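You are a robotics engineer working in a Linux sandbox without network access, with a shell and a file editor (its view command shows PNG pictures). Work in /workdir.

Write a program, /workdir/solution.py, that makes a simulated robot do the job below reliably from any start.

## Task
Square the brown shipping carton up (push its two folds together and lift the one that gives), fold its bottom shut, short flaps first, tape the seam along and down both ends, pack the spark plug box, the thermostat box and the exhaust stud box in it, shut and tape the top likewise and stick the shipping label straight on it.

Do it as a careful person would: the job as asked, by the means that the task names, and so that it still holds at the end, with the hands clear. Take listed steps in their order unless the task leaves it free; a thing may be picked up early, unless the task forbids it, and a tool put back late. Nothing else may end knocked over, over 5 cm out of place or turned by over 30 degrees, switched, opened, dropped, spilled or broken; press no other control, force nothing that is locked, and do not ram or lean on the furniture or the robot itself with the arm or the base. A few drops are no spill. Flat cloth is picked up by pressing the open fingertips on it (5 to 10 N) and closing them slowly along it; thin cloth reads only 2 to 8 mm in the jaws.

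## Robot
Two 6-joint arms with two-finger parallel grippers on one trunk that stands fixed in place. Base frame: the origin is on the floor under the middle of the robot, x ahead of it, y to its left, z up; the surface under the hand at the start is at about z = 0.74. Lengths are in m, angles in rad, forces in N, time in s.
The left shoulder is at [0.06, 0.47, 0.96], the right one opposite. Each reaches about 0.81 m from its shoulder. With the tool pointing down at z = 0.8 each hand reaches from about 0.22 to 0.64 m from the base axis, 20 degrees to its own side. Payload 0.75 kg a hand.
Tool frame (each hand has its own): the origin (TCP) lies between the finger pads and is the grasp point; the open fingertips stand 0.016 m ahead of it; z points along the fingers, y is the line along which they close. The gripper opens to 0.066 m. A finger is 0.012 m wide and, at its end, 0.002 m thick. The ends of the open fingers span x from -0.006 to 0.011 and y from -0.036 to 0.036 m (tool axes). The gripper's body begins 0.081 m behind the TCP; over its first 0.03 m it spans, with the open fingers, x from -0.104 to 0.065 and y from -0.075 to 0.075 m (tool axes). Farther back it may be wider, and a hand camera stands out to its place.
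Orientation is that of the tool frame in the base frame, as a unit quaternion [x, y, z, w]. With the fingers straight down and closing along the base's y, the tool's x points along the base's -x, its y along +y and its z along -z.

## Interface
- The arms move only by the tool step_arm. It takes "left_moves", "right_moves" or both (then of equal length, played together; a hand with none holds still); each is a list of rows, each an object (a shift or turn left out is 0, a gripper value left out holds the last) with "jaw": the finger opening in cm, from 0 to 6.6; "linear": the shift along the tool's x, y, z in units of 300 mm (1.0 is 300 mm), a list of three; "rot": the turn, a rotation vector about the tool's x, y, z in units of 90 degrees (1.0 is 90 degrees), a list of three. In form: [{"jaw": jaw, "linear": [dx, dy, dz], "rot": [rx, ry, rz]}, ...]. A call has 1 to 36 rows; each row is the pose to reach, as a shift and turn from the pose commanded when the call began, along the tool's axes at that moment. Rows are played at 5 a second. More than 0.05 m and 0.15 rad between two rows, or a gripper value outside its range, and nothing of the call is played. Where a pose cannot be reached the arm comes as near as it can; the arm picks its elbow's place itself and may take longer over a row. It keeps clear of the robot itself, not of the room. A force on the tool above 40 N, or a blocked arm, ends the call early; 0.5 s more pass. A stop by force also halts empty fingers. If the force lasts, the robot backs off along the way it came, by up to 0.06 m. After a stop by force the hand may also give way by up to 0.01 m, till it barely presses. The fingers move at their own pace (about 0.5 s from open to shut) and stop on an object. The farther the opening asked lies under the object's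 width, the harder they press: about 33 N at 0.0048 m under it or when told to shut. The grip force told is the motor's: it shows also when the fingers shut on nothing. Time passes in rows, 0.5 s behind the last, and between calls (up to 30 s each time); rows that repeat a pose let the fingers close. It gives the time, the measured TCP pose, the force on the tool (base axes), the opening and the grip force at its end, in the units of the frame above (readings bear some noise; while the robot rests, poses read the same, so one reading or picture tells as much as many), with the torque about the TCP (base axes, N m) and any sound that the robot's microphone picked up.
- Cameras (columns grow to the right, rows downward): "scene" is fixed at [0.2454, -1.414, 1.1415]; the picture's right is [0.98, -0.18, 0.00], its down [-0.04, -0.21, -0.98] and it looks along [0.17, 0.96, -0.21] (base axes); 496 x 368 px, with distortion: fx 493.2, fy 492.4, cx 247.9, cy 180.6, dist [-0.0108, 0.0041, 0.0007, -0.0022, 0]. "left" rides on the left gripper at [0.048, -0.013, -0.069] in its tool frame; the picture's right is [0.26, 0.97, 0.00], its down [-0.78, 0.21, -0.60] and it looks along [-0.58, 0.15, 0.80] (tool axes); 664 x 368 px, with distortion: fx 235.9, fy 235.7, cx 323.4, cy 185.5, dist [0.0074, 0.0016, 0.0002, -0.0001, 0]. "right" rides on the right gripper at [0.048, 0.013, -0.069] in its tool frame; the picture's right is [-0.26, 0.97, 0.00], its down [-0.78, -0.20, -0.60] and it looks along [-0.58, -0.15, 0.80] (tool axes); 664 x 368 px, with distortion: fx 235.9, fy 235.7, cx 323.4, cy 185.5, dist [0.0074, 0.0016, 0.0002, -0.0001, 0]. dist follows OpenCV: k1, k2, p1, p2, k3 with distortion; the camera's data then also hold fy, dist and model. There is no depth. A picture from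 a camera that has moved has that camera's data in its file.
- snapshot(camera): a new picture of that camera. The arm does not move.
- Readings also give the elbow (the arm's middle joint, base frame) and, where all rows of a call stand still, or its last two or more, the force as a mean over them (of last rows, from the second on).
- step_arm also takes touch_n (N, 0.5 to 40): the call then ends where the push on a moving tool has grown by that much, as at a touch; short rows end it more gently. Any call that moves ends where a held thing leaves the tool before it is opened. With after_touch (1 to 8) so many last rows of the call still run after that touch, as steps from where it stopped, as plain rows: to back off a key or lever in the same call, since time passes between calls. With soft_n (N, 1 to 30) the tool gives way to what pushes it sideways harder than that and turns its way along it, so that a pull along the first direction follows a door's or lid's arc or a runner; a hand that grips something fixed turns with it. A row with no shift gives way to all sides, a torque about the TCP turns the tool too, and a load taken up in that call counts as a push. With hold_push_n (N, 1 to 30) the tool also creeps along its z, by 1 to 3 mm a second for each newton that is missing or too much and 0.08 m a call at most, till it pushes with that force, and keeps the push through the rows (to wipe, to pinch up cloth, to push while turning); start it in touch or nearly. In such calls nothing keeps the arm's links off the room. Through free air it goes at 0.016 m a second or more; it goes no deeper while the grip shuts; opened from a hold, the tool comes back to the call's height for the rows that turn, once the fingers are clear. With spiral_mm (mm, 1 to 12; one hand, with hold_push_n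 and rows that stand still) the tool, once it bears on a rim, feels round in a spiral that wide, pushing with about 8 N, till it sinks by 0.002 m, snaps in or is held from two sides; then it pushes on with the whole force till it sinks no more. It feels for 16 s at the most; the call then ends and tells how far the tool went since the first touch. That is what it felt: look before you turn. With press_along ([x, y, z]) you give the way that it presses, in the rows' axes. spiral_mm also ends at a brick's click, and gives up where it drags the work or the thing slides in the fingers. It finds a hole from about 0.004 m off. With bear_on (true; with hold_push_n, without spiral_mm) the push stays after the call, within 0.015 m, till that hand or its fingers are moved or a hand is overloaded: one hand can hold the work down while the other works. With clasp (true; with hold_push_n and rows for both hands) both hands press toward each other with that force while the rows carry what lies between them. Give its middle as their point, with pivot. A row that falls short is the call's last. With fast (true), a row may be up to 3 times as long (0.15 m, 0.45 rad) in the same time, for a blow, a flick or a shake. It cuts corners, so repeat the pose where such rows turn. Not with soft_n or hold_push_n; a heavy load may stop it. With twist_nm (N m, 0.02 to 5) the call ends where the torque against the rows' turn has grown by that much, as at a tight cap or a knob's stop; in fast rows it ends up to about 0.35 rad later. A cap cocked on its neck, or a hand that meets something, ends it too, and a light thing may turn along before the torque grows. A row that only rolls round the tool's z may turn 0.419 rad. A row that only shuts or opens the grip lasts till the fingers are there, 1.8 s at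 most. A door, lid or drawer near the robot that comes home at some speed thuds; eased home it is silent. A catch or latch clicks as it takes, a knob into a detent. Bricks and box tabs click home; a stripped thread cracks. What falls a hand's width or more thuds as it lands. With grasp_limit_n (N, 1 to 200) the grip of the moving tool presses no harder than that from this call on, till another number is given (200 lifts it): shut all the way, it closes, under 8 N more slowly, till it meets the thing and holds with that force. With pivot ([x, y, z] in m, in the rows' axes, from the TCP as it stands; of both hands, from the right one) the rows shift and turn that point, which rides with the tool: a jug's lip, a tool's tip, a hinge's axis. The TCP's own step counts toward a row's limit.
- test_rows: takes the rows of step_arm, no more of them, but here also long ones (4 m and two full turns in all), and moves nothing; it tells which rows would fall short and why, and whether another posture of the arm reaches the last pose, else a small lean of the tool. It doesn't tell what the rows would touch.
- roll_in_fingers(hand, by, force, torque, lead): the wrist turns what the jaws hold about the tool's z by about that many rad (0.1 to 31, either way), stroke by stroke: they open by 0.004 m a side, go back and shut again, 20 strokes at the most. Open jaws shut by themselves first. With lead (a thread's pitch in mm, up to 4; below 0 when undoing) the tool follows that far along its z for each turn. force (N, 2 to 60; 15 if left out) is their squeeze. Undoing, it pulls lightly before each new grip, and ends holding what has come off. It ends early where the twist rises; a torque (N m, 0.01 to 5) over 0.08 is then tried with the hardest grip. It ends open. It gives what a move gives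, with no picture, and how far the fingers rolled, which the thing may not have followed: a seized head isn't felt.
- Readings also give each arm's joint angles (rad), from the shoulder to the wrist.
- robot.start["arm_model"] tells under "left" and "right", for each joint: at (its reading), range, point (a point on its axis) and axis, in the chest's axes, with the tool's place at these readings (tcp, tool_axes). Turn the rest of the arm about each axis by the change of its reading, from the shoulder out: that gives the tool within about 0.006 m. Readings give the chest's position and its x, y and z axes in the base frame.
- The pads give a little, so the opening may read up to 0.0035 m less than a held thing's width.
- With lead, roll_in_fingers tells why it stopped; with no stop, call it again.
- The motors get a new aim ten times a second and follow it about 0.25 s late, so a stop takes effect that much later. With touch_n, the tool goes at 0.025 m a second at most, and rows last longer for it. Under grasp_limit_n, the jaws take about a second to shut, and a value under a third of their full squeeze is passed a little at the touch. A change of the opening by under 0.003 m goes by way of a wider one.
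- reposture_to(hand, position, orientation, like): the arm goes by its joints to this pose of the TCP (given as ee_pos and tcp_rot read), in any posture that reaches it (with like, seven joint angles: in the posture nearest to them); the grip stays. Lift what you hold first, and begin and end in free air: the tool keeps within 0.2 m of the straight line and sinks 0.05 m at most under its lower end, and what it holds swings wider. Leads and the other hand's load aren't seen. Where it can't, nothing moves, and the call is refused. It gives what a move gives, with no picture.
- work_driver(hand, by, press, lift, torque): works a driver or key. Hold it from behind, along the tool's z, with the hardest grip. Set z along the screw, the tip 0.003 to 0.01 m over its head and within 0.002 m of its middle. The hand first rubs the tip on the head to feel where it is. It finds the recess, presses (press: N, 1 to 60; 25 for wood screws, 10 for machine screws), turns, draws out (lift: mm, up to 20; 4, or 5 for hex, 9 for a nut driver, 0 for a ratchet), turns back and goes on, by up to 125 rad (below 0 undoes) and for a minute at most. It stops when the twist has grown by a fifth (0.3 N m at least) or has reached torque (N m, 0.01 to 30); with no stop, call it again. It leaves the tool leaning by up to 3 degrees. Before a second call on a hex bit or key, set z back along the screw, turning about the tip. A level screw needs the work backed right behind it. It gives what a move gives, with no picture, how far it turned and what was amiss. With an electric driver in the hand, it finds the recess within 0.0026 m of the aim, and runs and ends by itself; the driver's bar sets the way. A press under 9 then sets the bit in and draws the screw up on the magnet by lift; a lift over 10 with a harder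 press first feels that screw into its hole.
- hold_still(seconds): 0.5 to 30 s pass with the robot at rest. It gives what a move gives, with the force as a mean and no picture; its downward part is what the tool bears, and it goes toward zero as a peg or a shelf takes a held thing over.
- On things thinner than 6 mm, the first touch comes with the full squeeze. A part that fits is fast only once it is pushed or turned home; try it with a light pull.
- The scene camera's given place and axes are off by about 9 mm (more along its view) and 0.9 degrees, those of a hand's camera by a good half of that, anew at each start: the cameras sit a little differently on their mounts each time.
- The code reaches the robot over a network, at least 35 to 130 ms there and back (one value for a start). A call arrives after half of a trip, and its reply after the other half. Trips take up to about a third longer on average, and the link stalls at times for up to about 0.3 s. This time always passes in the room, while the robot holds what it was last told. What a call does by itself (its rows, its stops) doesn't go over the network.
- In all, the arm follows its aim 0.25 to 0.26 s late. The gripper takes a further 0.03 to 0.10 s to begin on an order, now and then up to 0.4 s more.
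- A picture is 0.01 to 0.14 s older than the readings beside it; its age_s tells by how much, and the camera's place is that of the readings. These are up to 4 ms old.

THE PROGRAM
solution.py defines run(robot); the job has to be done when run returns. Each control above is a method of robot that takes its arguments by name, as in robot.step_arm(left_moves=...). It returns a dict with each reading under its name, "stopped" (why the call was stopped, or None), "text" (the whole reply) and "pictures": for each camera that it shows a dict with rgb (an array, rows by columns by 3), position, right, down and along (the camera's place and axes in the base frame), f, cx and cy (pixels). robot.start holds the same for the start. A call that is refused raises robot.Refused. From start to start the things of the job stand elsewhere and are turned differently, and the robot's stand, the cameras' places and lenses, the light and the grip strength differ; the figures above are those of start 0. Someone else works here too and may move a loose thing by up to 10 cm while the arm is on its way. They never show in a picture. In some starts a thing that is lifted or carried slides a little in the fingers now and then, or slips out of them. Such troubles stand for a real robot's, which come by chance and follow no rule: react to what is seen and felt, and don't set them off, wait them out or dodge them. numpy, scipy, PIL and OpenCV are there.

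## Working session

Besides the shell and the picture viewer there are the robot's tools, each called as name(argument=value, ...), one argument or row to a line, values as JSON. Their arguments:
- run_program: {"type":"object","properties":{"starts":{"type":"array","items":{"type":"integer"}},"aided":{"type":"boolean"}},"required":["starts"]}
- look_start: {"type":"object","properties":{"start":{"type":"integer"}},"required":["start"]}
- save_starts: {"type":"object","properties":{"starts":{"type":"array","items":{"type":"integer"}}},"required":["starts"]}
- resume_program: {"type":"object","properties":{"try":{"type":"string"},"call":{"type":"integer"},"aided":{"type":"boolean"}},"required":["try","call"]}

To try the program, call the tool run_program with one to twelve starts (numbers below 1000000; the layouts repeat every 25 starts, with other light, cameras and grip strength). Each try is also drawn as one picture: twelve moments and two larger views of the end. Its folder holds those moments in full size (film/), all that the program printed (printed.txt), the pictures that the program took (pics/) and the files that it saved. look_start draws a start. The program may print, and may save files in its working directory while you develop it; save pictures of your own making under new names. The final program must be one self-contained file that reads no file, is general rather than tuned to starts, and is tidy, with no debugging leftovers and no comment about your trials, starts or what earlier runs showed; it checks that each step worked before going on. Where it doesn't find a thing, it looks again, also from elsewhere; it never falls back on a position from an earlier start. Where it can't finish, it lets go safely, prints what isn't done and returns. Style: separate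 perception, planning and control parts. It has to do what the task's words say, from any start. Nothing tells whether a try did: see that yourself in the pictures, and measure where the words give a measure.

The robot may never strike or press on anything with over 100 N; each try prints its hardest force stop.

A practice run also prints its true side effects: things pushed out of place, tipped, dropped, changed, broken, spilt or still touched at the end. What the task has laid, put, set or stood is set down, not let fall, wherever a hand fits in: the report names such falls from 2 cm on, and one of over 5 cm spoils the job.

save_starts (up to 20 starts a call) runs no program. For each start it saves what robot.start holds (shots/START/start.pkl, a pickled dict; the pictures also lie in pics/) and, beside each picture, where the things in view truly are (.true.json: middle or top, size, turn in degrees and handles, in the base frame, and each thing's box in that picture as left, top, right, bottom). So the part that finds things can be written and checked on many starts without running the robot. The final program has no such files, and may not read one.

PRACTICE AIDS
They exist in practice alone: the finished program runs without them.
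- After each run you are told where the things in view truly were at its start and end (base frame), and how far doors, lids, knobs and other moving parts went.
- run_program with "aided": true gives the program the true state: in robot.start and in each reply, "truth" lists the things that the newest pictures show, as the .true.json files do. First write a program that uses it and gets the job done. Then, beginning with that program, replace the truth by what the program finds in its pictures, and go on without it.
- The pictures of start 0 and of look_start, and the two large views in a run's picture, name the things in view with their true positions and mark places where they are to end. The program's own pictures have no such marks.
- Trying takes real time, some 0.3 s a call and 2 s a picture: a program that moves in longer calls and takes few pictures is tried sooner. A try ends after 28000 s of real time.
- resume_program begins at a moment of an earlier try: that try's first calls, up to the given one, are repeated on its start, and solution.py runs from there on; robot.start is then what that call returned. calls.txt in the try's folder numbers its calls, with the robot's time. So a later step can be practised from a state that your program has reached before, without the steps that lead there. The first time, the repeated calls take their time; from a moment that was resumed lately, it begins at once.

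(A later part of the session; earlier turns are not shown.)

run_program(
  starts=[27,46,29,85,37,106,49,45,109],
  aided=true,
)

```text
start 27: the program ran to its end; ended at 842 s after 397 calls; force stops 0; side effects: none; picture: runs/075_start27/film.png
truly, at the start (base frame, m): brown shipping carton middle [0.416, -0.079, 0.742], turned -101.0 degrees; spark plug box middle [0.552, 0.275, 0.76], turned 171.0 degrees; brown shipping carton inside top [0.372, -0.07, 0.818], turned -101.0 degrees; thermostat box middle [0.351, 0.173, 0.76], turned 173.0 degrees; exhaust stud box middle [0.495, 0.115, 0.755], turned 145.0 degrees; shipping label middle [0.627, 0.085, 0.815], turned -66.0 degrees; brown shipping carton back bottom flap middle [0.299, -0.208, 0.751], turned to 0.0 degrees (shut 90.0, open 0.0); brown shipping carton front bottom flap middle [0.329, -0.061, 0.742], turned to 0.0 degrees (shut 90.0, open 0.0); brown shipping carton left bottom flap middle [0.34, -0.028, 0.748], turned to 0.0 degrees (shut 90.0, open 0.0); brown shipping carton back wall middle [0.387, -0.226, 0.751], turned to 178.0 degrees (shut 90.0, open 0.0); brown shipping carton left wall middle [0.423, -0.044, 0.748], turned to 2.0 degrees (shut 90.0, open 0.0); brown shipping carton back top flap middle [0.474, -0.243, 0.751], turned to 0.0 degrees (shut 90.0, open 0.0); brown shipping carton front top flap middle [0.503, -0.096, 0.742], turned to 0.0 degrees (shut 90.0, open 0.0); brown shipping carton left top flap middle [0.506, -0.061, 0.748], turned to 0.0 degrees (shut 90.0, open 0.0); label feeder middle [0.657, 0.099, 0.777], turned -66.0 degrees
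truly, at the end (base frame, m): brown shipping carton middle [0.287, -0.22, 0.866], turned -62.0 degrees; spark plug box middle [0.552, 0.275, 0.76], turned 171.0 degrees; brown shipping carton inside top [0.354, -0.184, 0.911], turned -62.0 degrees; thermostat box middle [0.312, 0.378, 0.76], turned -90.0 degrees; exhaust stud box middle [0.432, 0.392, 0.755], turned -89.0 degrees; shipping label middle [0.627, 0.085, 0.815], turned -66.0 degrees; brown shipping carton left bottom flap middle [0.32, -0.122, 0.913], turned to 90.6 degrees (shut 90.0, open 0.0); brown shipping carton right bottom flap middle [0.392, -0.251, 0.913], turned to 90.8 degrees (shut 90.0, open 0.0); brown shipping carton left wall middle [0.304, -0.088, 0.866], turned to 87.4 degrees (shut 90.0, open 0.0); brown shipping carton right wall middle [0.408, -0.285, 0.866], turned to 87.4 degrees (shut 90.0, open 0.0); brown shipping carton front bottom flap middle [0.32, -0.202, 0.917], turned to 90.2 degrees (shut 90.0, open 0.0); brown shipping carton back bottom flap middle [0.392, -0.171, 0.917], turned to 90.3 degrees (shut 90.0, open 0.0); brown shipping carton left top flap middle [0.304, -0.088, 0.782], turned to 0.0 degrees (shut 90.0, open 0.0); brown shipping carton right top flap middle [0.408, -0.286, 0.782], turned to 0.1 degrees (shut 90.0, open 0.0); brown shipping carton back wall middle [0.425, -0.154, 0.866], turned to 92.6 degrees (shut 90.0, open 0.0); brown shipping carton front top flap middle [0.287, -0.219, 0.778], turned to 1.1 degrees (shut 90.0, open 0.0)
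truly, parts that move: brown shipping carton back bottom flap turns from 90 (shut) to 0 (open) degrees: 0 at the start, -12.3 to 90.4 on the way, 90.3 at the end; brown shipping carton front bottom flap turns from 90 (shut) to 0 (open) degrees: 0 at the start, -1.5 to 90.3 on the way, 90.2 at the end; brown shipping carton left bottom flap turns from 90 (shut) to 0 (open) degrees: 0 at the start, 0 to 151.6 on the way, 90.6 at the end; brown shipping carton back wall turns from 90 (shut) to 0 (open) degrees: 178 at the start, 48.2 to 178 on the way, 92.6 at the end; brown shipping carton left wall turns from 90 (shut) to 0 (open) degrees: 2 at the start, 2 to 131.8 on the way, 87.4 at the end; brown shipping carton back top flap turns from 90 (shut) to 0 (open) degrees: 0 at the start, 0 to 1.7 on the way, 0 at the end; brown shipping carton front top flap turns from 90 (shut) to 0 (open) degrees: 0 at the start, 0 to 1.4 on the way, 1.1 at the end; brown shipping carton left top flap turns from 90 (shut) to 0 (open) degrees: 0 at the start, 0 to 0 on the way, 0 at the end
Trouble: the thermostat box has been moved.
ok 5

start 46: the program ran to its end; ended at 870 s after 429 calls; force stops 0; side effects: none; picture: runs/075_start46/film.png
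truly, at the start (base frame, m): brown shipping carton middle [0.399, -0.235, 0.742], turned -69.0 degrees; spark plug box middle [0.333, -0.013, 0.76], turned -57.0 degrees; brown shipping carton inside top [0.357, -0.252, 0.818], turned -69.0 degrees; thermostat box middle [0.399, 0.113, 0.76], turned 29.0 degrees; exhaust stud box middle [0.364, 0.214, 0.755], turned 84.0 degrees; shipping label middle [0.524, 0.064, 0.815], turned -115.0 degrees; brown shipping carton left bottom flap middle [0.307, -0.234, 0.748], turned to 0.0 degrees (shut 90.0, open 0.0); brown shipping carton left wall middle [0.386, -0.203, 0.748], turned to 2.0 degrees (shut 90.0, open 0.0); brown shipping carton front bottom flap middle [0.316, -0.268, 0.742], turned to 0.0 degrees (shut 90.0, open 0.0); brown shipping carton left top flap middle [0.465, -0.172, 0.748], turned to 0.0 degrees (shut 90.0, open 0.0); brown shipping carton back bottom flap middle [0.371, -0.407, 0.751], turned to 0.0 degrees (shut 90.0, open 0.0); brown shipping carton front top flap middle [0.482, -0.203, 0.742], turned to 0.0 degrees (shut 90.0, open 0.0); brown shipping carton back wall middle [0.454, -0.375, 0.751], turned to 178.0 degrees (shut 90.0, open 0.0); brown shipping carton right bottom flap middle [0.387, -0.439, 0.744], turned to -0.0 degrees (shut 90.0, open 0.0); brown shipping carton right wall middle [0.466, -0.408, 0.744], turned to 2.0 degrees (shut 90.0, open 0.0); brown shipping carton back top flap middle [0.536, -0.343, 0.751], turned to 0.0 degrees (shut 90.0, open 0.0)
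truly, at the end (base frame, m): brown shipping carton middle [0.299, -0.215, 0.866], turned -57.0 degrees; spark plug box middle [0.579, 0.333, 0.76], turned -91.0 degrees; brown shipping carton inside top [0.363, -0.173, 0.911], turned -57.0 degrees; thermostat box middle [0.445, 0.337, 0.76], turned 0.0 degrees; shipping label middle [0.524, 0.064, 0.815], turned -115.0 degrees; brown shipping carton right bottom flap middle [0.406, -0.237, 0.913], turned to 91.0 degrees (shut 90.0, open 0.0); brown shipping carton left bottom flap middle [0.323, -0.115, 0.913], turned to 90.5 degrees (shut 90.0, open 0.0); brown shipping carton left wall middle [0.304, -0.082, 0.866], turned to 87.4 degrees (shut 90.0, open 0.0); brown shipping carton right wall middle [0.426, -0.27, 0.866], turned to 87.4 degrees (shut 90.0, open 0.0); brown shipping carton front bottom flap middle [0.331, -0.194, 0.917], turned to 90.2 degrees (shut 90.0, open 0.0); brown shipping carton back bottom flap middle [0.399, -0.158, 0.917], turned to 90.3 degrees (shut 90.0, open 0.0); brown shipping carton left top flap middle [0.304, -0.082, 0.782], turned to -0.0 degrees (shut 90.0, open 0.0); brown shipping carton right top flap middle [0.425, -0.27, 0.782], turned to 0.2 degrees (shut 90.0, open 0.0); brown shipping carton back wall middle [0.431, -0.137, 0.866], turned to 92.6 degrees (shut 90.0, open 0.0); brown shipping carton front top flap middle [0.299, -0.215, 0.778], turned to 0.4 degrees (shut 90.0, open 0.0); brown shipping carton back top flap middle [0.431, -0.137, 0.778], turned to 0.3 degrees (shut 90.0, open 0.0)
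truly, parts that move: brown shipping carton left bottom flap turns from 90 (shut) to 0 (open) degrees: 0 at the start, 0 to 151.2 on the way, 90.5 at the end; brown shipping carton left wall turns from 90 (shut) to 0 (open) degrees: 2 at the start, 2 to 135 on the way, 87.4 at the end; brown shipping carton front bottom flap turns from 90 (shut) to 0 (open) degrees: 0 at the start, -1.5 to 90.4 on the way, 90.2 at the end; brown shipping carton left top flap turns from 90 (shut) to 0 (open) degrees: 0 at the start, 0 to 0 on the way, -0 at the end; brown shipping carton back bottom flap turns from 90 (shut) to 0 (open) degrees: 0 at the start, -12.9 to 90.4 on the way, 90.3 at the end; brown shipping carton front top flap turns from 90 (shut) to 0 (open) degrees: 0 at the start, -2.3 to 4.1 on the way, 0.4 at the end; brown shipping carton back wall turns from 90 (shut) to 0 (open) degrees: 178 at the start, 45 to 178 on the way, 92.6 at the end; brown shipping carton right bottom flap turns from 90 (shut) to 0 (open) degrees: -0 at the start, -0 to 152.1 on the way, 91 at the end
ok 5

start 29: the program ran to its end; ended at 122 s after 68 calls; force stops 0; side effects: none; picture: runs/075_start29/film.png
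truly, at the start (base frame, m): brown shipping carton middle [0.476, -0.172, 0.742], turned -87.0 degrees; spark plug box middle [0.452, 0.231, 0.76], turned -10.0 degrees; brown shipping carton inside top [0.432, -0.175, 0.818], turned -87.0 degrees; thermostat box middle [0.55, -0.018, 0.76], turned -78.0 degrees; exhaust stud box middle [0.444, 0.059, 0.755], turned -145.0 degrees; shipping label middle [0.533, 0.13, 0.815], turned -90.0 degrees; brown shipping carton back bottom flap middle [0.397, -0.327, 0.751], turned to 0.0 degrees (shut 90.0, open 0.0); brown shipping carton front bottom flap middle [0.388, -0.177, 0.742], turned to 0.0 degrees (shut 90.0, open 0.0); brown shipping carton left bottom flap middle [0.39, -0.142, 0.748], turned to 0.0 degrees (shut 90.0, open 0.0); brown shipping carton back wall middle [0.485, -0.322, 0.751], turned to 178.0 degrees (shut 90.0, open 0.0); brown shipping carton right bottom flap middle [0.403, -0.362, 0.744], turned to -0.0 degrees (shut 90.0, open 0.0); brown shipping carton left wall middle [0.474, -0.137, 0.748], turned to 2.0 degrees (shut 90.0, open 0.0); brown shipping carton right wall middle [0.487, -0.357, 0.744], turned to 2.0 degrees (shut 90.0, open 0.0); brown shipping carton back top flap middle [0.574, -0.317, 0.751], turned to 0.0 degrees (shut 90.0, open 0.0); brown shipping carton front top flap middle [0.565, -0.167, 0.742], turned to 0.0 degrees (shut 90.0, open 0.0); brown shipping carton left top flap middle [0.559, -0.132, 0.748], turned to 0.0 degrees (shut 90.0, open 0.0)
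truly, at the end (base frame, m): brown shipping carton middle [0.476, -0.172, 0.742], turned -87.0 degrees; spark plug box middle [0.452, 0.231, 0.76], turned -10.0 degrees; brown shipping carton inside top [0.432, -0.175, 0.818], turned -87.0 degrees; thermostat box middle [0.629, 0.015, 0.76], turned -77.0 degrees; exhaust stud box middle [0.249, 0.395, 0.755], turned 90.0 degrees; shipping label middle [0.533, 0.13, 0.815], turned -90.0 degrees; brown shipping carton left bottom flap middle [0.39, -0.142, 0.748], turned to 0.0 degrees (shut 90.0, open 0.0); brown shipping carton left wall middle [0.474, -0.137, 0.748], turned to 2.0 degrees (shut 90.0, open 0.0); brown shipping carton front bottom flap middle [0.388, -0.177, 0.742], turned to 0.0 degrees (shut 90.0, open 0.0); label feeder middle [0.566, 0.13, 0.777], turned -90.0 degrees; brown shipping carton left top flap middle [0.559, -0.132, 0.748], turned to 0.0 degrees (shut 90.0, open 0.0)
truly, parts that move: brown shipping carton back bottom flap turns from 90 (shut) to 0 (open) degrees: 0 at the start, 0 to 0 on the way, 0 at the end; brown shipping carton front bottom flap turns from 90 (shut) to 0 (open) degrees: 0 at the start, 0 to 0 on the way, 0 at the end; brown shipping carton left bottom flap turns from 90 (shut) to 0 (open) degrees: 0 at the start, 0 to 0 on the way, 0 at the end; brown shipping carton back wall turns from 90 (shut) to 0 (open) degrees: 178 at the start, 178 to 178 on the way, 178 at the end; brown shipping carton right bottom flap turns from 90 (shut) to 0 (open) degrees: -0 at the start, -0 to -0 on the way, -0 at the end; brown shipping carton left wall turns from 90 (shut) to 0 (open) degrees: 2 at the start, 2 to 2 on the way, 2 at the end; brown shipping carton right wall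 turns from 90 (shut) to 0 (open) degrees: 2 at the start, 2 to 2 on the way, 2 at the end; brown shipping carton back top flap turns from 90 (shut) to 0 (open) degrees: 0 at the start, 0 to 0 on the way, 0 at the end
Trouble: the thermostat box has been moved.
Trouble: there is no way to put the thermostat box aside.
Trouble: there is no way to put the thermostat box aside.
Trouble: there is no way to put the thermostat box aside.
Trouble: there is no way to put the thermostat box aside.
Trouble: there is no way to put the thermostat box aside.
Trouble: there is no way to put the thermostat box aside.
1 Failure('there is no way to put the thermostat box aside')

start 85: the program ran to its end; ended at 880 s after 417 calls; force stops 0; side effects: none; picture: runs/075_start85/film.png
truly, at the start (base frame, m): brown shipping carton middle [0.281, -0.167, 0.742], turned -86.0 degrees; spark plug box middle [0.444, 0.001, 0.76], turned 32.0 degrees; brown shipping carton inside top [0.236, -0.17, 0.818], turned -86.0 degrees; thermostat box middle [0.355, 0.22, 0.76], turned 39.0 degrees; exhaust stud box middle [0.31, 0.015, 0.755], turned -75.0 degrees; shipping label middle [0.589, 0.005, 0.815], turned -92.0 degrees; brown shipping carton left top flap middle [0.363, -0.126, 0.748], turned to 0.0 degrees (shut 90.0, open 0.0); brown shipping carton front top flap middle [0.369, -0.161, 0.742], turned to 0.0 degrees (shut 90.0, open 0.0); brown shipping carton left wall middle [0.278, -0.132, 0.748], turned to 2.0 degrees (shut 90.0, open 0.0); brown shipping carton back top flap middle [0.379, -0.31, 0.751], turned to 0.0 degrees (shut 90.0, open 0.0); brown shipping carton back wall middle [0.291, -0.316, 0.751], turned to 178.0 degrees (shut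 90.0, open 0.0); brown shipping carton left bottom flap middle [0.194, -0.137, 0.748], turned to 0.0 degrees (shut 90.0, open 0.0); brown shipping carton front bottom flap middle [0.192, -0.173, 0.742], turned to 0.0 degrees (shut 90.0, open 0.0); brown shipping carton back bottom flap middle [0.202, -0.322, 0.751], turned to 0.0 degrees (shut 90.0, open 0.0); label feeder middle [0.622, 0.003, 0.777], turned -92.0 degrees
truly, at the end (base frame, m): brown shipping carton middle [0.293, -0.209, 0.866], turned -59.0 degrees; spark plug box middle [0.476, 0.214, 0.76], turned 0.0 degrees; brown shipping carton inside top [0.359, -0.17, 0.911], turned -59.0 degrees; thermostat box middle [0.459, 0.336, 0.76], turned 0.0 degrees; exhaust stud box middle [0.579, 0.334, 0.755], turned -89.0 degrees; shipping label middle [0.589, 0.005, 0.815], turned -92.0 degrees; brown shipping carton left bottom flap middle [0.321, -0.11, 0.913], turned to 90.6 degrees (shut 90.0, open 0.0); brown shipping carton right bottom flap middle [0.4, -0.235, 0.913], turned to 90.8 degrees (shut 90.0, open 0.0); brown shipping carton left wall middle [0.303, -0.076, 0.866], turned to 87.8 degrees (shut 90.0, open 0.0); brown shipping carton right wall middle [0.418, -0.268, 0.866], turned to 87.8 degrees (shut 90.0, open 0.0); brown shipping carton front bottom flap middle [0.326, -0.19, 0.917], turned to 90.2 degrees (shut 90.0, open 0.0); brown shipping carton back bottom flap middle [0.395, -0.155, 0.917], turned to 90.3 degrees (shut 90.0, open 0.0); brown shipping carton left top flap middle [0.303, -0.076, 0.782], turned to 0.0 degrees (shut 90.0, open 0.0); brown shipping carton right top flap middle [0.418, -0.268, 0.782], turned to 0.1 degrees (shut 90.0, open 0.0); brown shipping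 carton back wall middle [0.428, -0.135, 0.866], turned to 92.2 degrees (shut 90.0, open 0.0); brown shipping carton front top flap middle [0.294, -0.209, 0.778], turned to 0.7 degrees (shut 90.0, open 0.0)
truly, parts that move: brown shipping carton left top flap turns from 90 (shut) to 0 (open) degrees: 0 at the start, 0 to 0 on the way, 0 at the end; brown shipping carton front top flap turns from 90 (shut) to 0 (open) degrees: 0 at the start, -2.3 to 1.3 on the way, 0.7 at the end; brown shipping carton left wall turns from 90 (shut) to 0 (open) degrees: 2 at the start, 2 to 133.7 on the way, 87.8 at the end; brown shipping carton back top flap turns from 90 (shut) to 0 (open) degrees: 0 at the start, 0 to 4.4 on the way, 0.2 at the end; brown shipping carton back wall turns from 90 (shut) to 0 (open) degrees: 178 at the start, 46.3 to 178 on the way, 92.2 at the end; brown shipping carton left bottom flap turns from 90 (shut) to 0 (open) degrees: 0 at the start, 0 to 150.8 on the way, 90.6 at the end; brown shipping carton front bottom flap turns from 90 (shut) to 0 (open) degrees: 0 at the start, -1.5 to 90.4 on the way, 90.2 at the end; brown shipping carton back bottom flap turns from 90 (shut) to 0 (open) degrees: 0 at the start, -12.8 to 90.4 on the way, 90.3 at the end
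ok 5

start 37: the program ran to its end; ended at 891 s after 435 calls; force stops 0; side effects: none; picture: runs/075_start37/film.png
truly, at the start (base frame, m): brown shipping carton middle [0.342, -0.15, 0.742], turned -61.0 degrees; spark plug box middle [0.563, 0.021, 0.76], turned 14.0 degrees; brown shipping carton inside top [0.303, -0.171, 0.818], turned -61.0 degrees; thermostat box middle [0.469, 0.193, 0.76], turned -84.0 degrees; exhaust stud box middle [0.414, 0.056, 0.755], turned 167.0 degrees; shipping label middle [0.552, 0.159, 0.815], turned -88.0 degrees; brown shipping carton back wall middle [0.414, -0.281, 0.751], turned to 178.0 degrees (shut 90.0, open 0.0); brown shipping carton back bottom flap middle [0.336, -0.324, 0.751], turned to 0.0 degrees (shut 90.0, open 0.0); brown shipping carton left wall middle [0.325, -0.119, 0.748], turned to 2.0 degrees (shut 90.0, open 0.0); brown shipping carton front bottom flap middle [0.264, -0.192, 0.742], turned to 0.0 degrees (shut 90.0, open 0.0); brown shipping carton right wall middle [0.431, -0.312, 0.744], turned to 2.0 degrees (shut 90.0, open 0.0); brown shipping carton left bottom flap middle [0.25, -0.16, 0.748], turned to 0.0 degrees (shut 90.0, open 0.0); brown shipping carton back top flap middle [0.492, -0.238, 0.751], turned to 0.0 degrees (shut 90.0, open 0.0); brown shipping carton right bottom flap middle [0.357, -0.353, 0.744], turned to -0.0 degrees (shut 90.0, open 0.0); brown shipping carton left top flap middle [0.399, -0.078, 0.748], turned to 0.0 degrees (shut 90.0, open 0.0); brown shipping carton front top flap middle [0.42, -0.107, 0.742], turned to 0.0 degrees (shut 90.0, open 0.0)
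truly, at the end (base frame, m): brown shipping carton middle [0.296, -0.214, 0.866], turned -58.0 degrees; spark plug box middle [0.492, 0.392, 0.76], turned 90.0 degrees; brown shipping carton inside top [0.361, -0.173, 0.911], turned -58.0 degrees; thermostat box middle [0.25, 0.377, 0.76], turned 89.0 degrees; exhaust stud box middle [0.368, 0.392, 0.755], turned 90.0 degrees; shipping label middle [0.552, 0.159, 0.815], turned -88.0 degrees; brown shipping carton right bottom flap middle [0.403, -0.238, 0.913], turned to 90.4 degrees (shut 90.0, open 0.0); brown shipping carton left bottom flap middle [0.322, -0.115, 0.913], turned to 90.4 degrees (shut 90.0, open 0.0); brown shipping carton left wall middle [0.303, -0.081, 0.866], turned to 87.4 degrees (shut 90.0, open 0.0); brown shipping carton right wall middle [0.423, -0.271, 0.866], turned to 87.4 degrees (shut 90.0, open 0.0); brown shipping carton front bottom flap middle [0.328, -0.194, 0.917], turned to 90.2 degrees (shut 90.0, open 0.0); brown shipping carton back bottom flap middle [0.397, -0.158, 0.917], turned to 90.3 degrees (shut 90.0, open 0.0); brown shipping carton left top flap middle [0.303, -0.081, 0.782], turned to 0.0 degrees (shut 90.0, open 0.0); brown shipping carton right top flap middle [0.422, -0.271, 0.782], turned to -0.0 degrees (shut 90.0, open 0.0); brown shipping carton back wall middle [0.429, -0.138, 0.866], turned to 92.6 degrees (shut 90.0, open 0.0); brown shipping carton front top flap middle [0.297, -0.214, 0.778], turned to 0.8 degrees (shut 90.0, open 0.0)
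truly, parts that move: brown shipping carton back wall turns from 90 (shut) to 0 (open) degrees: 178 at the start, 45.2 to 178 on the way, 92.6 at the end; brown shipping carton back bottom flap turns from 90 (shut) to 0 (open) degrees: 0 at the start, -13.4 to 90.3 on the way, 90.3 at the end; brown shipping carton left wall turns from 90 (shut) to 0 (open) degrees: 2 at the start, 2 to 134.8 on the way, 87.4 at the end; brown shipping carton front bottom flap turns from 90 (shut) to 0 (open) degrees: 0 at the start, -1.5 to 90.3 on the way, 90.2 at the end; brown shipping carton right wall turns from 90 (shut) to 0 (open) degrees: 2 at the start, 2 to 134.8 on the way, 87.4 at the end; brown shipping carton left bottom flap turns from 90 (shut) to 0 (open) degrees: 0 at the start, 0 to 150.8 on the way, 90.4 at the end; brown shipping carton back top flap turns from 90 (shut) to 0 (open) degrees: 0 at the start, -3.4 to 3.9 on the way, -0.1 at the end; brown shipping carton right bottom flap turns from 90 (shut) to 0 (open) degrees: -0 at the start, -0 to 151.1 on the way, 90.4 at the end
ok 5

start 106: the program ran to its end; ended at 914 s after 430 calls; force stops 0; side effects: none; picture: runs/075_start106/film.png
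truly, at the start (base frame, m): brown shipping carton middle [0.439, -0.249, 0.742], turned -129.0 degrees; spark plug box middle [0.405, -0.044, 0.76], turned -76.0 degrees; brown shipping carton inside top [0.404, -0.221, 0.818], turned -129.0 degrees; thermostat box middle [0.449, 0.09, 0.76], turned -90.0 degrees; exhaust stud box middle [0.379, 0.2, 0.755], turned 91.0 degrees; shipping label middle [0.546, -0.047, 0.815], turned -70.0 degrees; brown shipping carton back bottom flap middle [0.275, -0.31, 0.751], turned to 0.0 degrees (shut 90.0, open 0.0); brown shipping carton back wall middle [0.345, -0.366, 0.751], turned to 178.0 degrees (shut 90.0, open 0.0); brown shipping carton front bottom flap middle [0.369, -0.193, 0.742], turned to 0.0 degrees (shut 90.0, open 0.0); brown shipping carton left bottom flap middle [0.395, -0.168, 0.748], turned to 0.0 degrees (shut 90.0, open 0.0); brown shipping carton left wall middle [0.461, -0.222, 0.748], turned to 2.0 degrees (shut 90.0, open 0.0); brown shipping carton right bottom flap middle [0.256, -0.34, 0.744], turned to -0.0 degrees (shut 90.0, open 0.0); brown shipping carton back top flap middle [0.414, -0.421, 0.751], turned to 0.0 degrees (shut 90.0, open 0.0); brown shipping carton front top flap middle [0.508, -0.305, 0.742], turned to 0.0 degrees (shut 90.0, open 0.0); brown shipping carton left top flap middle [0.527, -0.275, 0.748], turned to 0.0 degrees (shut 90.0, open 0.0); label feeder middle [0.577, -0.036, 0.777], turned -70.0 degrees
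truly, at the end (base frame, m): brown shipping carton middle [0.291, -0.225, 0.866], turned -61.0 degrees; spark plug box middle [0.54, 0.167, 0.76], turned 149.0 degrees; brown shipping carton inside top [0.358, -0.188, 0.911], turned -61.0 degrees; thermostat box middle [0.611, 0.288, 0.76], turned -89.0 degrees; exhaust stud box middle [0.457, 0.288, 0.755], turned 91.0 degrees; shipping label middle [0.546, -0.047, 0.815], turned -70.0 degrees; brown shipping carton left bottom flap middle [0.323, -0.127, 0.913], turned to 90.0 degrees (shut 90.0, open 0.0); brown shipping carton right bottom flap middle [0.397, -0.254, 0.913], turned to 90.0 degrees (shut 90.0, open 0.0); brown shipping carton left wall middle [0.306, -0.093, 0.866], turned to 87.4 degrees (shut 90.0, open 0.0); brown shipping carton right wall middle [0.415, -0.288, 0.866], turned to 87.4 degrees (shut 90.0, open 0.0); brown shipping carton front bottom flap middle [0.325, -0.207, 0.917], turned to 90.1 degrees (shut 90.0, open 0.0); brown shipping carton back bottom flap middle [0.395, -0.175, 0.917], turned to 90.3 degrees (shut 90.0, open 0.0); brown shipping carton left top flap middle [0.305, -0.093, 0.782], turned to -0.3 degrees (shut 90.0, open 0.0); brown shipping carton right top flap middle [0.415, -0.288, 0.782], turned to -0.0 degrees (shut 90.0, open 0.0); brown shipping carton back wall middle [0.429, -0.156, 0.866], turned to 92.6 degrees (shut 90.0, open 0.0); brown shipping carton front top flap middle [0.292, -0.225, 0.778], turned to 0.6 degrees (shut 90.0, open 0.0)
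truly, parts that move: brown shipping carton back bottom flap turns from 90 (shut) to 0 (open) degrees: 0 at the start, -12.8 to 90.4 on the way, 90.3 at the end; brown shipping carton back wall turns from 90 (shut) to 0 (open) degrees: 178 at the start, 45.9 to 178 on the way, 92.6 at the end; brown shipping carton front bottom flap turns from 90 (shut) to 0 (open) degrees: 0 at the start, -1.5 to 90.3 on the way, 90.1 at the end; brown shipping carton left bottom flap turns from 90 (shut) to 0 (open) degrees: 0 at the start, 0 to 150.8 on the way, 90 at the end; brown shipping carton left wall turns from 90 (shut) to 0 (open) degrees: 2 at the start, 2 to 134.1 on the way, 87.4 at the end; brown shipping carton right bottom flap turns from 90 (shut) to 0 (open) degrees: -0 at the start, -0 to 150.9 on the way, 90 at the end; brown shipping carton back top flap turns from 90 (shut) to 0 (open) degrees: 0 at the start, -1.3 to 3 on the way, 0.1 at the end; brown shipping carton front top flap turns from 90 (shut) to 0 (open) degrees: 0 at the start, -1.6 to 1.3 on the way, 0.6 at the end
ok 5

start 49: the program ran to its end; ended at 849 s after 411 calls; force stops 0; side effects: none; picture: runs/075_start49/film.png
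truly, at the start (base frame, m): brown shipping carton middle [0.466, -0.161, 0.742], turned -89.0 degrees; spark plug box middle [0.366, 0.081, 0.76], turned 50.0 degrees; brown shipping carton inside top [0.422, -0.162, 0.818], turned -89.0 degrees; thermostat box middle [0.488, 0.182, 0.76], turned 134.0 degrees; exhaust stud box middle [0.498, 0.051, 0.755], turned 110.0 degrees; shipping label middle [0.63, 0.079, 0.815], turned -87.0 degrees; brown shipping carton back bottom flap middle [0.381, -0.313, 0.751], turned to 0.0 degrees (shut 90.0, open 0.0); brown shipping carton front bottom flap middle [0.377, -0.163, 0.742], turned to 0.0 degrees (shut 90.0, open 0.0); brown shipping carton left bottom flap middle [0.38, -0.128, 0.748], turned to 0.0 degrees (shut 90.0, open 0.0); brown shipping carton right bottom flap middle [0.385, -0.348, 0.744], turned to -0.0 degrees (shut 90.0, open 0.0); brown shipping carton back wall middle [0.469, -0.311, 0.751], turned to 178.0 degrees (shut 90.0, open 0.0); brown shipping carton left wall middle [0.465, -0.126, 0.748], turned to 2.0 degrees (shut 90.0, open 0.0); brown shipping carton right wall middle [0.47, -0.346, 0.744], turned to 2.0 degrees (shut 90.0, open 0.0); brown shipping carton back top flap middle [0.558, -0.309, 0.751], turned to 0.0 degrees (shut 90.0, open 0.0); brown shipping carton front top flap middle [0.555, -0.159, 0.742], turned to 0.0 degrees (shut 90.0, open 0.0); brown shipping carton left top flap middle [0.55, -0.124, 0.748], turned to 0.0 degrees (shut 90.0, open 0.0)
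truly, at the end (base frame, m): brown shipping carton middle [0.345, -0.224, 0.866], turned -56.0 degrees; spark plug box middle [0.37, 0.381, 0.76], turned 91.0 degrees; brown shipping carton inside top [0.409, -0.181, 0.911], turned -56.0 degrees; thermostat box middle [0.511, 0.247, 0.76], turned 131.0 degrees; exhaust stud box middle [0.49, 0.38, 0.755], turned 91.0 degrees; shipping label middle [0.63, 0.079, 0.815], turned -87.0 degrees; brown shipping carton left bottom flap middle [0.367, -0.123, 0.913], turned to 90.5 degrees (shut 90.0, open 0.0); brown shipping carton right bottom flap middle [0.453, -0.243, 0.913], turned to 90.5 degrees (shut 90.0, open 0.0); brown shipping carton left wall middle [0.347, -0.09, 0.866], turned to 88.1 degrees (shut 90.0, open 0.0); brown shipping carton right wall middle [0.473, -0.275, 0.866], turned to 88.1 degrees (shut 90.0, open 0.0); brown shipping carton front bottom flap middle [0.377, -0.203, 0.917], turned to 90.1 degrees (shut 90.0, open 0.0); brown shipping carton back bottom flap middle [0.443, -0.163, 0.917], turned to 90.3 degrees (shut 90.0, open 0.0); brown shipping carton left top flap middle [0.347, -0.09, 0.782], turned to 0.1 degrees (shut 90.0, open 0.0); brown shipping carton right top flap middle [0.473, -0.275, 0.782], turned to -0.0 degrees (shut 90.0, open 0.0); brown shipping carton back wall middle [0.475, -0.141, 0.866], turned to 91.9 degrees (shut 90.0, open 0.0); brown shipping carton front top flap middle [0.346, -0.224, 0.778], turned to 0.6 degrees (shut 90.0, open 0.0)
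truly, parts that move: brown shipping carton back bottom flap turns from 90 (shut) to 0 (open) degrees: 0 at the start, -13.8 to 90.4 on the way, 90.3 at the end; brown shipping carton front bottom flap turns from 90 (shut) to 0 (open) degrees: 0 at the start, -1.5 to 90.4 on the way, 90.1 at the end; brown shipping carton left bottom flap turns from 90 (shut) to 0 (open) degrees: 0 at the start, 0 to 151.6 on the way, 90.5 at the end; brown shipping carton right bottom flap turns from 90 (shut) to 0 (open) degrees: -0 at the start, -0 to 150.6 on the way, 90.5 at the end; brown shipping carton back wall turns from 90 (shut) to 0 (open) degrees: 178 at the start, 45.1 to 178 on the way, 91.9 at the end; brown shipping carton left wall turns from 90 (shut) to 0 (open) degrees: 2 at the start, 2 to 134.9 on the way, 88.1 at the end; brown shipping carton right wall turns from 90 (shut) to 0 (open) degrees: 2 at the start, 2 to 134.9 on the way, 88.1 at the end; brown shipping carton back top flap turns from 90 (shut) to 0 (open) degrees: 0 at the start, -0.2 to 4.9 on the way, 0.1 at the end
ok 5

start 45: the program ran to its end; ended at 892 s after 425 calls; force stops 0; side effects: none; picture: runs/075_start45/film.png
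truly, at the start (base frame, m): brown shipping carton middle [0.39, -0.125, 0.742], turned -90.0 degrees; spark plug box middle [0.383, 0.033, 0.76], turned -97.0 degrees; brown shipping carton inside top [0.345, -0.125, 0.818], turned -90.0 degrees; thermostat box middle [0.308, 0.229, 0.76], turned 28.0 degrees; exhaust stud box middle [0.393, 0.16, 0.755], turned -167.0 degrees; shipping label middle [0.533, 0.13, 0.815], turned -90.0 degrees; brown shipping carton left bottom flap middle [0.305, -0.09, 0.748], turned to 0.0 degrees (shut 90.0, open 0.0); brown shipping carton left wall middle [0.39, -0.09, 0.748], turned to 2.0 degrees (shut 90.0, open 0.0); brown shipping carton front bottom flap middle [0.301, -0.125, 0.742], turned to 0.0 degrees (shut 90.0, open 0.0); brown shipping carton left top flap middle [0.475, -0.09, 0.748], turned to 0.0 degrees (shut 90.0, open 0.0); brown shipping carton front top flap middle [0.479, -0.125, 0.742], turned to 0.0 degrees (shut 90.0, open 0.0); brown shipping carton back bottom flap middle [0.301, -0.275, 0.751], turned to 0.0 degrees (shut 90.0, open 0.0); brown shipping carton back wall middle [0.39, -0.275, 0.751], turned to 178.0 degrees (shut 90.0, open 0.0); brown shipping carton right bottom flap middle [0.305, -0.31, 0.744], turned to -0.0 degrees (shut 90.0, open 0.0); brown shipping carton right wall middle [0.39, -0.31, 0.744], turned to 2.0 degrees (shut 90.0, open 0.0); brown shipping carton back top flap middle [0.479, -0.275, 0.751], turned to 0.0 degrees (shut 90.0, open 0.0)
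truly, at the end (base frame, m): brown shipping carton middle [0.291, -0.221, 0.866], turned -61.0 degrees; spark plug box middle [0.505, 0.396, 0.76], turned 91.0 degrees; brown shipping carton inside top [0.357, -0.183, 0.911], turned -61.0 degrees; thermostat box middle [0.369, 0.383, 0.76], turned -1.0 degrees; shipping label middle [0.533, 0.13, 0.815], turned -90.0 degrees; brown shipping carton left bottom flap middle [0.322, -0.123, 0.913], turned to 90.3 degrees (shut 90.0, open 0.0); brown shipping carton right bottom flap middle [0.397, -0.25, 0.913], turned to 90.6 degrees (shut 90.0, open 0.0); brown shipping carton left wall middle [0.304, -0.089, 0.866], turned to 87.4 degrees (shut 90.0, open 0.0); brown shipping carton right wall middle [0.414, -0.284, 0.866], turned to 87.4 degrees (shut 90.0, open 0.0); brown shipping carton front bottom flap middle [0.324, -0.202, 0.917], turned to 90.2 degrees (shut 90.0, open 0.0); brown shipping carton back bottom flap middle [0.394, -0.17, 0.917], turned to 90.3 degrees (shut 90.0, open 0.0); brown shipping carton left top flap middle [0.304, -0.089, 0.782], turned to -0.0 degrees (shut 90.0, open 0.0); brown shipping carton right top flap middle [0.414, -0.284, 0.782], turned to 0.1 degrees (shut 90.0, open 0.0); brown shipping carton back wall middle [0.428, -0.151, 0.866], turned to 92.6 degrees (shut 90.0, open 0.0); brown shipping carton front top flap middle [0.291, -0.221, 0.778], turned to 0.2 degrees (shut 90.0, open 0.0); red tape gun middle [0.418, -0.55, 0.769], turned 10.0 degrees
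truly, parts that move: brown shipping carton left bottom flap turns from 90 (shut) to 0 (open) degrees: 0 at the start, 0 to 151 on the way, 90.3 at the end; brown shipping carton left wall turns from 90 (shut) to 0 (open) degrees: 2 at the start, 2 to 135 on the way, 87.4 at the end; brown shipping carton front bottom flap turns from 90 (shut) to 0 (open) degrees: 0 at the start, -1.5 to 90.3 on the way, 90.2 at the end; brown shipping carton left top flap turns from 90 (shut) to 0 (open) degrees: 0 at the start, 0 to 0 on the way, -0 at the end; brown shipping carton front top flap turns from 90 (shut) to 0 (open) degrees: 0 at the start, -0.3 to 1.3 on the way, 0.2 at the end; brown shipping carton back bottom flap turns from 90 (shut) to 0 (open) degrees: 0 at the start, -14.9 to 90.4 on the way, 90.3 at the end; brown shipping carton back wall turns from 90 (shut) to 0 (open) degrees: 178 at the start, 45 to 178 on the way, 92.6 at the end; brown shipping carton right bottom flap turns from 90 (shut) to 0 (open) degrees: -0 at the start, -0 to 151 on the way, 90.6 at the end
Trouble: the left hand has lost its hold.
ok 5

start 109: the program ran to its end; ended at 936 s after 450 calls; force stops 1, the hardest at 48 N; side effects: none; picture: runs/075_start109/film.png
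truly, at the start (base frame, m): brown shipping carton middle [0.449, -0.11, 0.742], turned -104.0 degrees; spark plug box middle [0.405, 0.102, 0.76], turned 18.0 degrees; brown shipping carton inside top [0.405, -0.099, 0.818], turned -104.0 degrees; thermostat box middle [0.402, 0.28, 0.76], turned 118.0 degrees; exhaust stud box middle [0.497, 0.11, 0.755], turned 32.0 degrees; shipping label middle [0.667, 0.119, 0.815], turned -90.0 degrees; brown shipping carton back bottom flap middle [0.326, -0.234, 0.751], turned to 0.0 degrees (shut 90.0, open 0.0); brown shipping carton back wall middle [0.412, -0.256, 0.751], turned to 178.0 degrees (shut 90.0, open 0.0); brown shipping carton front bottom flap middle [0.363, -0.088, 0.742], turned to 0.0 degrees (shut 90.0, open 0.0); brown shipping carton left bottom flap middle [0.375, -0.055, 0.748], turned to 0.0 degrees (shut 90.0, open 0.0); brown shipping carton right wall middle [0.403, -0.29, 0.744], turned to 2.0 degrees (shut 90.0, open 0.0); brown shipping carton left wall middle [0.457, -0.076, 0.748], turned to 2.0 degrees (shut 90.0, open 0.0); brown shipping carton back top flap middle [0.498, -0.278, 0.751], turned to 0.0 degrees (shut 90.0, open 0.0); brown shipping carton front top flap middle [0.535, -0.132, 0.742], turned to 0.0 degrees (shut 90.0, open 0.0); brown shipping carton left top flap middle [0.54, -0.097, 0.748], turned to 0.0 degrees (shut 90.0, open 0.0); label feeder middle [0.7, 0.119, 0.777], turned -90.0 degrees
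truly, at the end (base frame, m): brown shipping carton middle [0.297, -0.225, 0.866], turned -60.0 degrees; spark plug box middle [0.416, 0.44, 0.76], turned -90.0 degrees; brown shipping carton inside top [0.364, -0.187, 0.911], turned -60.0 degrees; thermostat box middle [0.299, 0.44, 0.76], turned -89.0 degrees; exhaust stud box middle [0.533, 0.441, 0.755], turned 89.0 degrees; shipping label middle [0.667, 0.119, 0.815], turned -90.0 degrees; brown shipping carton right bottom flap middle [0.403, -0.253, 0.913], turned to 90.5 degrees (shut 90.0, open 0.0); brown shipping carton left bottom flap middle [0.328, -0.126, 0.913], turned to 90.8 degrees (shut 90.0, open 0.0); brown shipping carton left wall middle [0.31, -0.092, 0.866], turned to 87.9 degrees (shut 90.0, open 0.0); brown shipping carton right wall middle [0.42, -0.287, 0.866], turned to 87.9 degrees (shut 90.0, open 0.0); brown shipping carton front bottom flap middle [0.33, -0.206, 0.917], turned to 90.1 degrees (shut 90.0, open 0.0); brown shipping carton back bottom flap middle [0.4, -0.173, 0.917], turned to 90.3 degrees (shut 90.0, open 0.0); brown shipping carton left top flap middle [0.31, -0.092, 0.782], turned to 0.1 degrees (shut 90.0, open 0.0); brown shipping carton right top flap middle [0.42, -0.287, 0.782], turned to 0.0 degrees (shut 90.0, open 0.0); brown shipping carton back wall middle [0.433, -0.154, 0.866], turned to 92.1 degrees (shut 90.0, open 0.0); red tape gun middle [0.47, -0.491, 0.769], turned 5.0 degrees
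truly, parts that move: brown shipping carton back bottom flap turns from 90 (shut) to 0 (open) degrees: 0 at the start, -13.7 to 90.4 on the way, 90.3 at the end; brown shipping carton back wall turns from 90 (shut) to 0 (open) degrees: 178 at the start, 45 to 178 on the way, 92.1 at the end; brown shipping carton front bottom flap turns from 90 (shut) to 0 (open) degrees: 0 at the start, -1.5 to 90.4 on the way, 90.1 at the end; brown shipping carton left bottom flap turns from 90 (shut) to 0 (open) degrees: 0 at the start, 0 to 151.2 on the way, 90.8 at the end; brown shipping carton right wall turns from 90 (shut) to 0 (open) degrees: 2 at the start, 2 to 135 on the way, 87.9 at the end; brown shipping carton left wall turns from 90 (shut) to 0 (open) degrees: 2 at the start, 2 to 135 on the way, 87.9 at the end; brown shipping carton back top flap turns from 90 (shut) to 0 (open) degrees: 0 at the start, -1 to 2.6 on the way, 0.5 at the end; brown shipping carton front top flap turns from 90 (shut) to 0 (open) degrees: 0 at the start, -1.6 to 4.2 on the way, -0 at the end
Trouble: stopped in row 7 (left hand): the force on the tool passed its limit at 48 N (the readings are from after the stop); the commanded pose is now the measured one.
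ok 5
```

```bash
cd /workdir && python3 dev/fw.py 075 | sed 's/ L[0-9]* / /g' | cut -c1-300; grep -h TROUBLE runs/075*/out.txt | cut -c1-160
```

```text
== 075_start106 21.0
A rr B: | [249]off-135,11,-15 | 8,0 w2.1 K1  | 0,-70 w3.2 K1  | 0,-67 w3.6 K1  | [254]off-145,10,-10 | 7,-58 w4.3 K1 r | 12,-56 w4.8 K1  => [0.063 0.066]
A rr A: | [326]off-140,7,-20 | -1,-46 w2.5 K0  | 0,-25 w2.5 K0  | -6,-42 w2.6 K0  | -6,-16 w2.6 K0  | -5,-59 w4.4 K0 r => [0.063 0.066]
A rrr B: | [402]off-133,3,-14 | 4,0 w2.1 K5  | -7,-66 w3.2 K5  | -3,-62 w3.4 K5  | [407]off-146,5,-12 | 0,-55 w4.1 K5 r | 1,-56 w4.4 K5  => [0.063 0.066]
== 075_start109 21.0
A rr A: | [268]off-135,8,-17 | -4,-39 w2.4 K-2  | -2,-24 w2.4 K-2  | -2,-42 w3.0 K-2  | -4,-24 w3.3 K-2 Sr | -6,-52 w4.0 K-2 r | -6,-61 w4.0 K-2  => [0.063 0.06 ]
A rr B: | [348]off-135,3,-12 | 4,1 w1.9 K3 r | -4,-56 w3.1 K3 r | -1,-60 w3.6 K3  => [0.063 0.063]
A rr A: | [422]off-140,3,-22 | -2,-35 w1.9 K-2  | 0,-31 w1.9 K-2  | -6,-34 w2.6 K-2  | -5,-30 w3.0 K-2  | -8,-54 w3.5 K-2 r | -10,-63 w3.5 K-2  => [0.066 0.06 ]
== 075_start27 21.0
A rr A: | [225]off-149,6,-36 | -5,-49 w2.0 K0  | -3,-45 w2.0 K0  | -5,-44 w2.2 K0  | -2,-42 w3.0 K0 Sr | -1,-69 w4.0 K0 r => [0.063 -0.006]
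A rr B: | [301]off-139,5,-20 | -7,-38 w3.5 K-1 r | -5,-74 w4.0 K-1 r => [0.06 0.063]
A rr A: | [372]off-136,3,-19 | -5,-42 w2.5 K-1  | -7,-26 w2.7 K-1  | -7,-44 w3.2 K-1  | -6,-23 w3.8 K0  | -7,-59 w4.5 K0 r => [0.063 0.063]
== 075_start29 0
== 075_start37 23.1
A rr A: | [254]off-135,4,-13 | -2,-28 w2.1 K2 r | 0,-30 w2.1 K2  | 1,-28 w2.8 K2  | -2,6 w2.5 K3 r | -4,9 w2.8 K3 r | 2,7 w4.2 K3  => [0.063 0.042]
A rr B: | [336]off-136,3,-15 | -1,-29 w3.7 K3 r | -3,-70 w4.4 K3 r => [0.063 0.063]
A rr A: | [408]off-136,2,-15 | 3,-39 w2.8 K0  | 5,-14 w2.8 K0  | 0,-33 w3.2 K0 r | -1,-34 w3.9 K0  | -5,-57 w4.6 K0 r => [0.06 0.063]
== 075_start45 28.0
A rr A: | [248]off-134,5,-22 | 0,-39 w2.4 K-1 r | -1,-40 w2.4 K-1  | -1,-40 w2.8 K-1  | -4,-41 w3.1 K-1  | 0,-64 w3.8 K-1 r => [0.06 0.06]
A rr B: | [323]off-131,-3,-24 | -17,-55 w3.4 K-1 r | -14,-51 w3.4 K-1  | -13,-69 w3.8 K-1 r => [0.063 0.063]
A rr A: | [400]off-130,-5,-28 | -12,-50 w2.8 K-1 r | -12,-51 w2.8 K-1  | -13,-51 w3.1 K-1  | -14,-50 w3.4 K-1  | -14,-57 w3.8 K-1  => [0.06 0.063]
== 075_start46 21.0
A rr B: | [254]off-134,7,-14 | -3,-30 w3.4 K2 r | -7,-67 w4.0 K2 r => [0.063 0.063]
A rr A: | [327]off-139,8,-14 | 1,-38 w2.5 K-1  | 3,-15 w2.5 K-1  | -5,-36 w2.8 K-1  | -3,-20 w3.4 K-1  | -3,-56 w4.3 K-1 r => [0.063 0.063]
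A rr B: | [403]off-135,6,-12 | 7,-1 w1.9 K5 r | -5,-65 w3.4 K5  | -4,-67 w3.7 K5  => [0.063 0.063]
== 075_start49 24.0
A rr B: | [228]off-126,0,-14 | 2,-18 w1.9 K11 r | 7,-35 w1.9 K14 r | 9,-56 w1.9 K15 r => [0.063 0.063]
A rr A: | [314]off-133,-7,-17 | -12,-35 w2.1 K-3 r | -12,-37 w2.2 K-3  | -9,-35 w2.5 K-3  | -11,-36 w3.2 K-2  | -15,-61 w3.7 K-2  | [320]off-139,-6,-22 | -12,-39 w4.0 K-2  | -9,-56 w4.2 K-2 r => [0.063 0.063]
A rr B: | [387]off-126,-2,-13 | 2,-20 w2.0 K7  | 8,-41 w2.0 K10 r | 7,-56 w2.0 K11 r => [0.063 0.063]
== 075_start85 22.0
A rr B: | [242]off-132,0,-17 | -7,-36 w3.9 K-1 r | -5,-76 w4.6 K-1 r => [0.06 0.066]
A rr A: | [317]off-135,4,-20 | -2,-41 w3.0 K-3  | 0,-15 w3.0 K-3  | 0,-33 w3.7 K-3  | -3,-10 w4.2 K-3  | 1,-41 w4.9 K-3 r | 0,-61 w5.1 K-3 r => [0.063 0.063]
A rr B: | [393]off-129,2,-16 | -5,-41 w4.1 K-2 r | 1,-75 w5.1 K-2 r => [0.063 0.063]
[40 88s] TROUBLE Blocked('stopped in row 7 (left hand): the force on the tool passed its limit at 48 N (the play:2252<move:2256<travel:2260<take:2659<clear_tabl
[39 89s] TROUBLE Failure('the thermostat box has been moved') take:2658<clear_table:2645<place_flat_carton:2685<square_up:2709<guarded:3277
[56 105s] TROUBLE Failure('the thermostat box has been moved') take:2658<clear_table:2645<place_flat_carton:2685<square_up:2709<guarded:3277
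[58 108s] TROUBLE Failure('there is no way to put the thermostat box aside') plan_clearing:2030<clear_table:2639<place_flat_carton:2685<square_up:2709<guarded:3
[60 112s] TROUBLE Failure('there is no way to put the thermostat box aside') plan_clearing:2030<clear_table:2639<place_flat_carton:2685<square_up:2709<guarded:3
[62 116s] TROUBLE Failure('there is no way to put the thermostat box aside') plan_clearing:2030<clear_table:2639<place_flat_carton:2685<square_up:2709<guarded:3
[63 118s] TROUBLE Failure('there is no way to put the thermostat box aside') plan_clearing:2030<clear_table:2639<place_flat_carton:2685<square_up:2709<guarded:3
[64 120s] TROUBLE Failure('there is no way to put the thermostat box aside') plan_clearing:2030<clear_table:2639<place_flat_carton:2685<square_up:2709<guarded:3
[65 121s] TROUBLE Failure('there is no way to put the thermostat box aside') plan_clearing:2030<clear_table:2639<place_flat_carton:2685<square_up:2709<guarded:3
[66 136s] TROUBLE Blocked('the left hand has lost its hold') play:2252<move:2256<travel:2260<go:2313<set_down:2668<clear_table:2646<place_flat_carton:2685<squar
```

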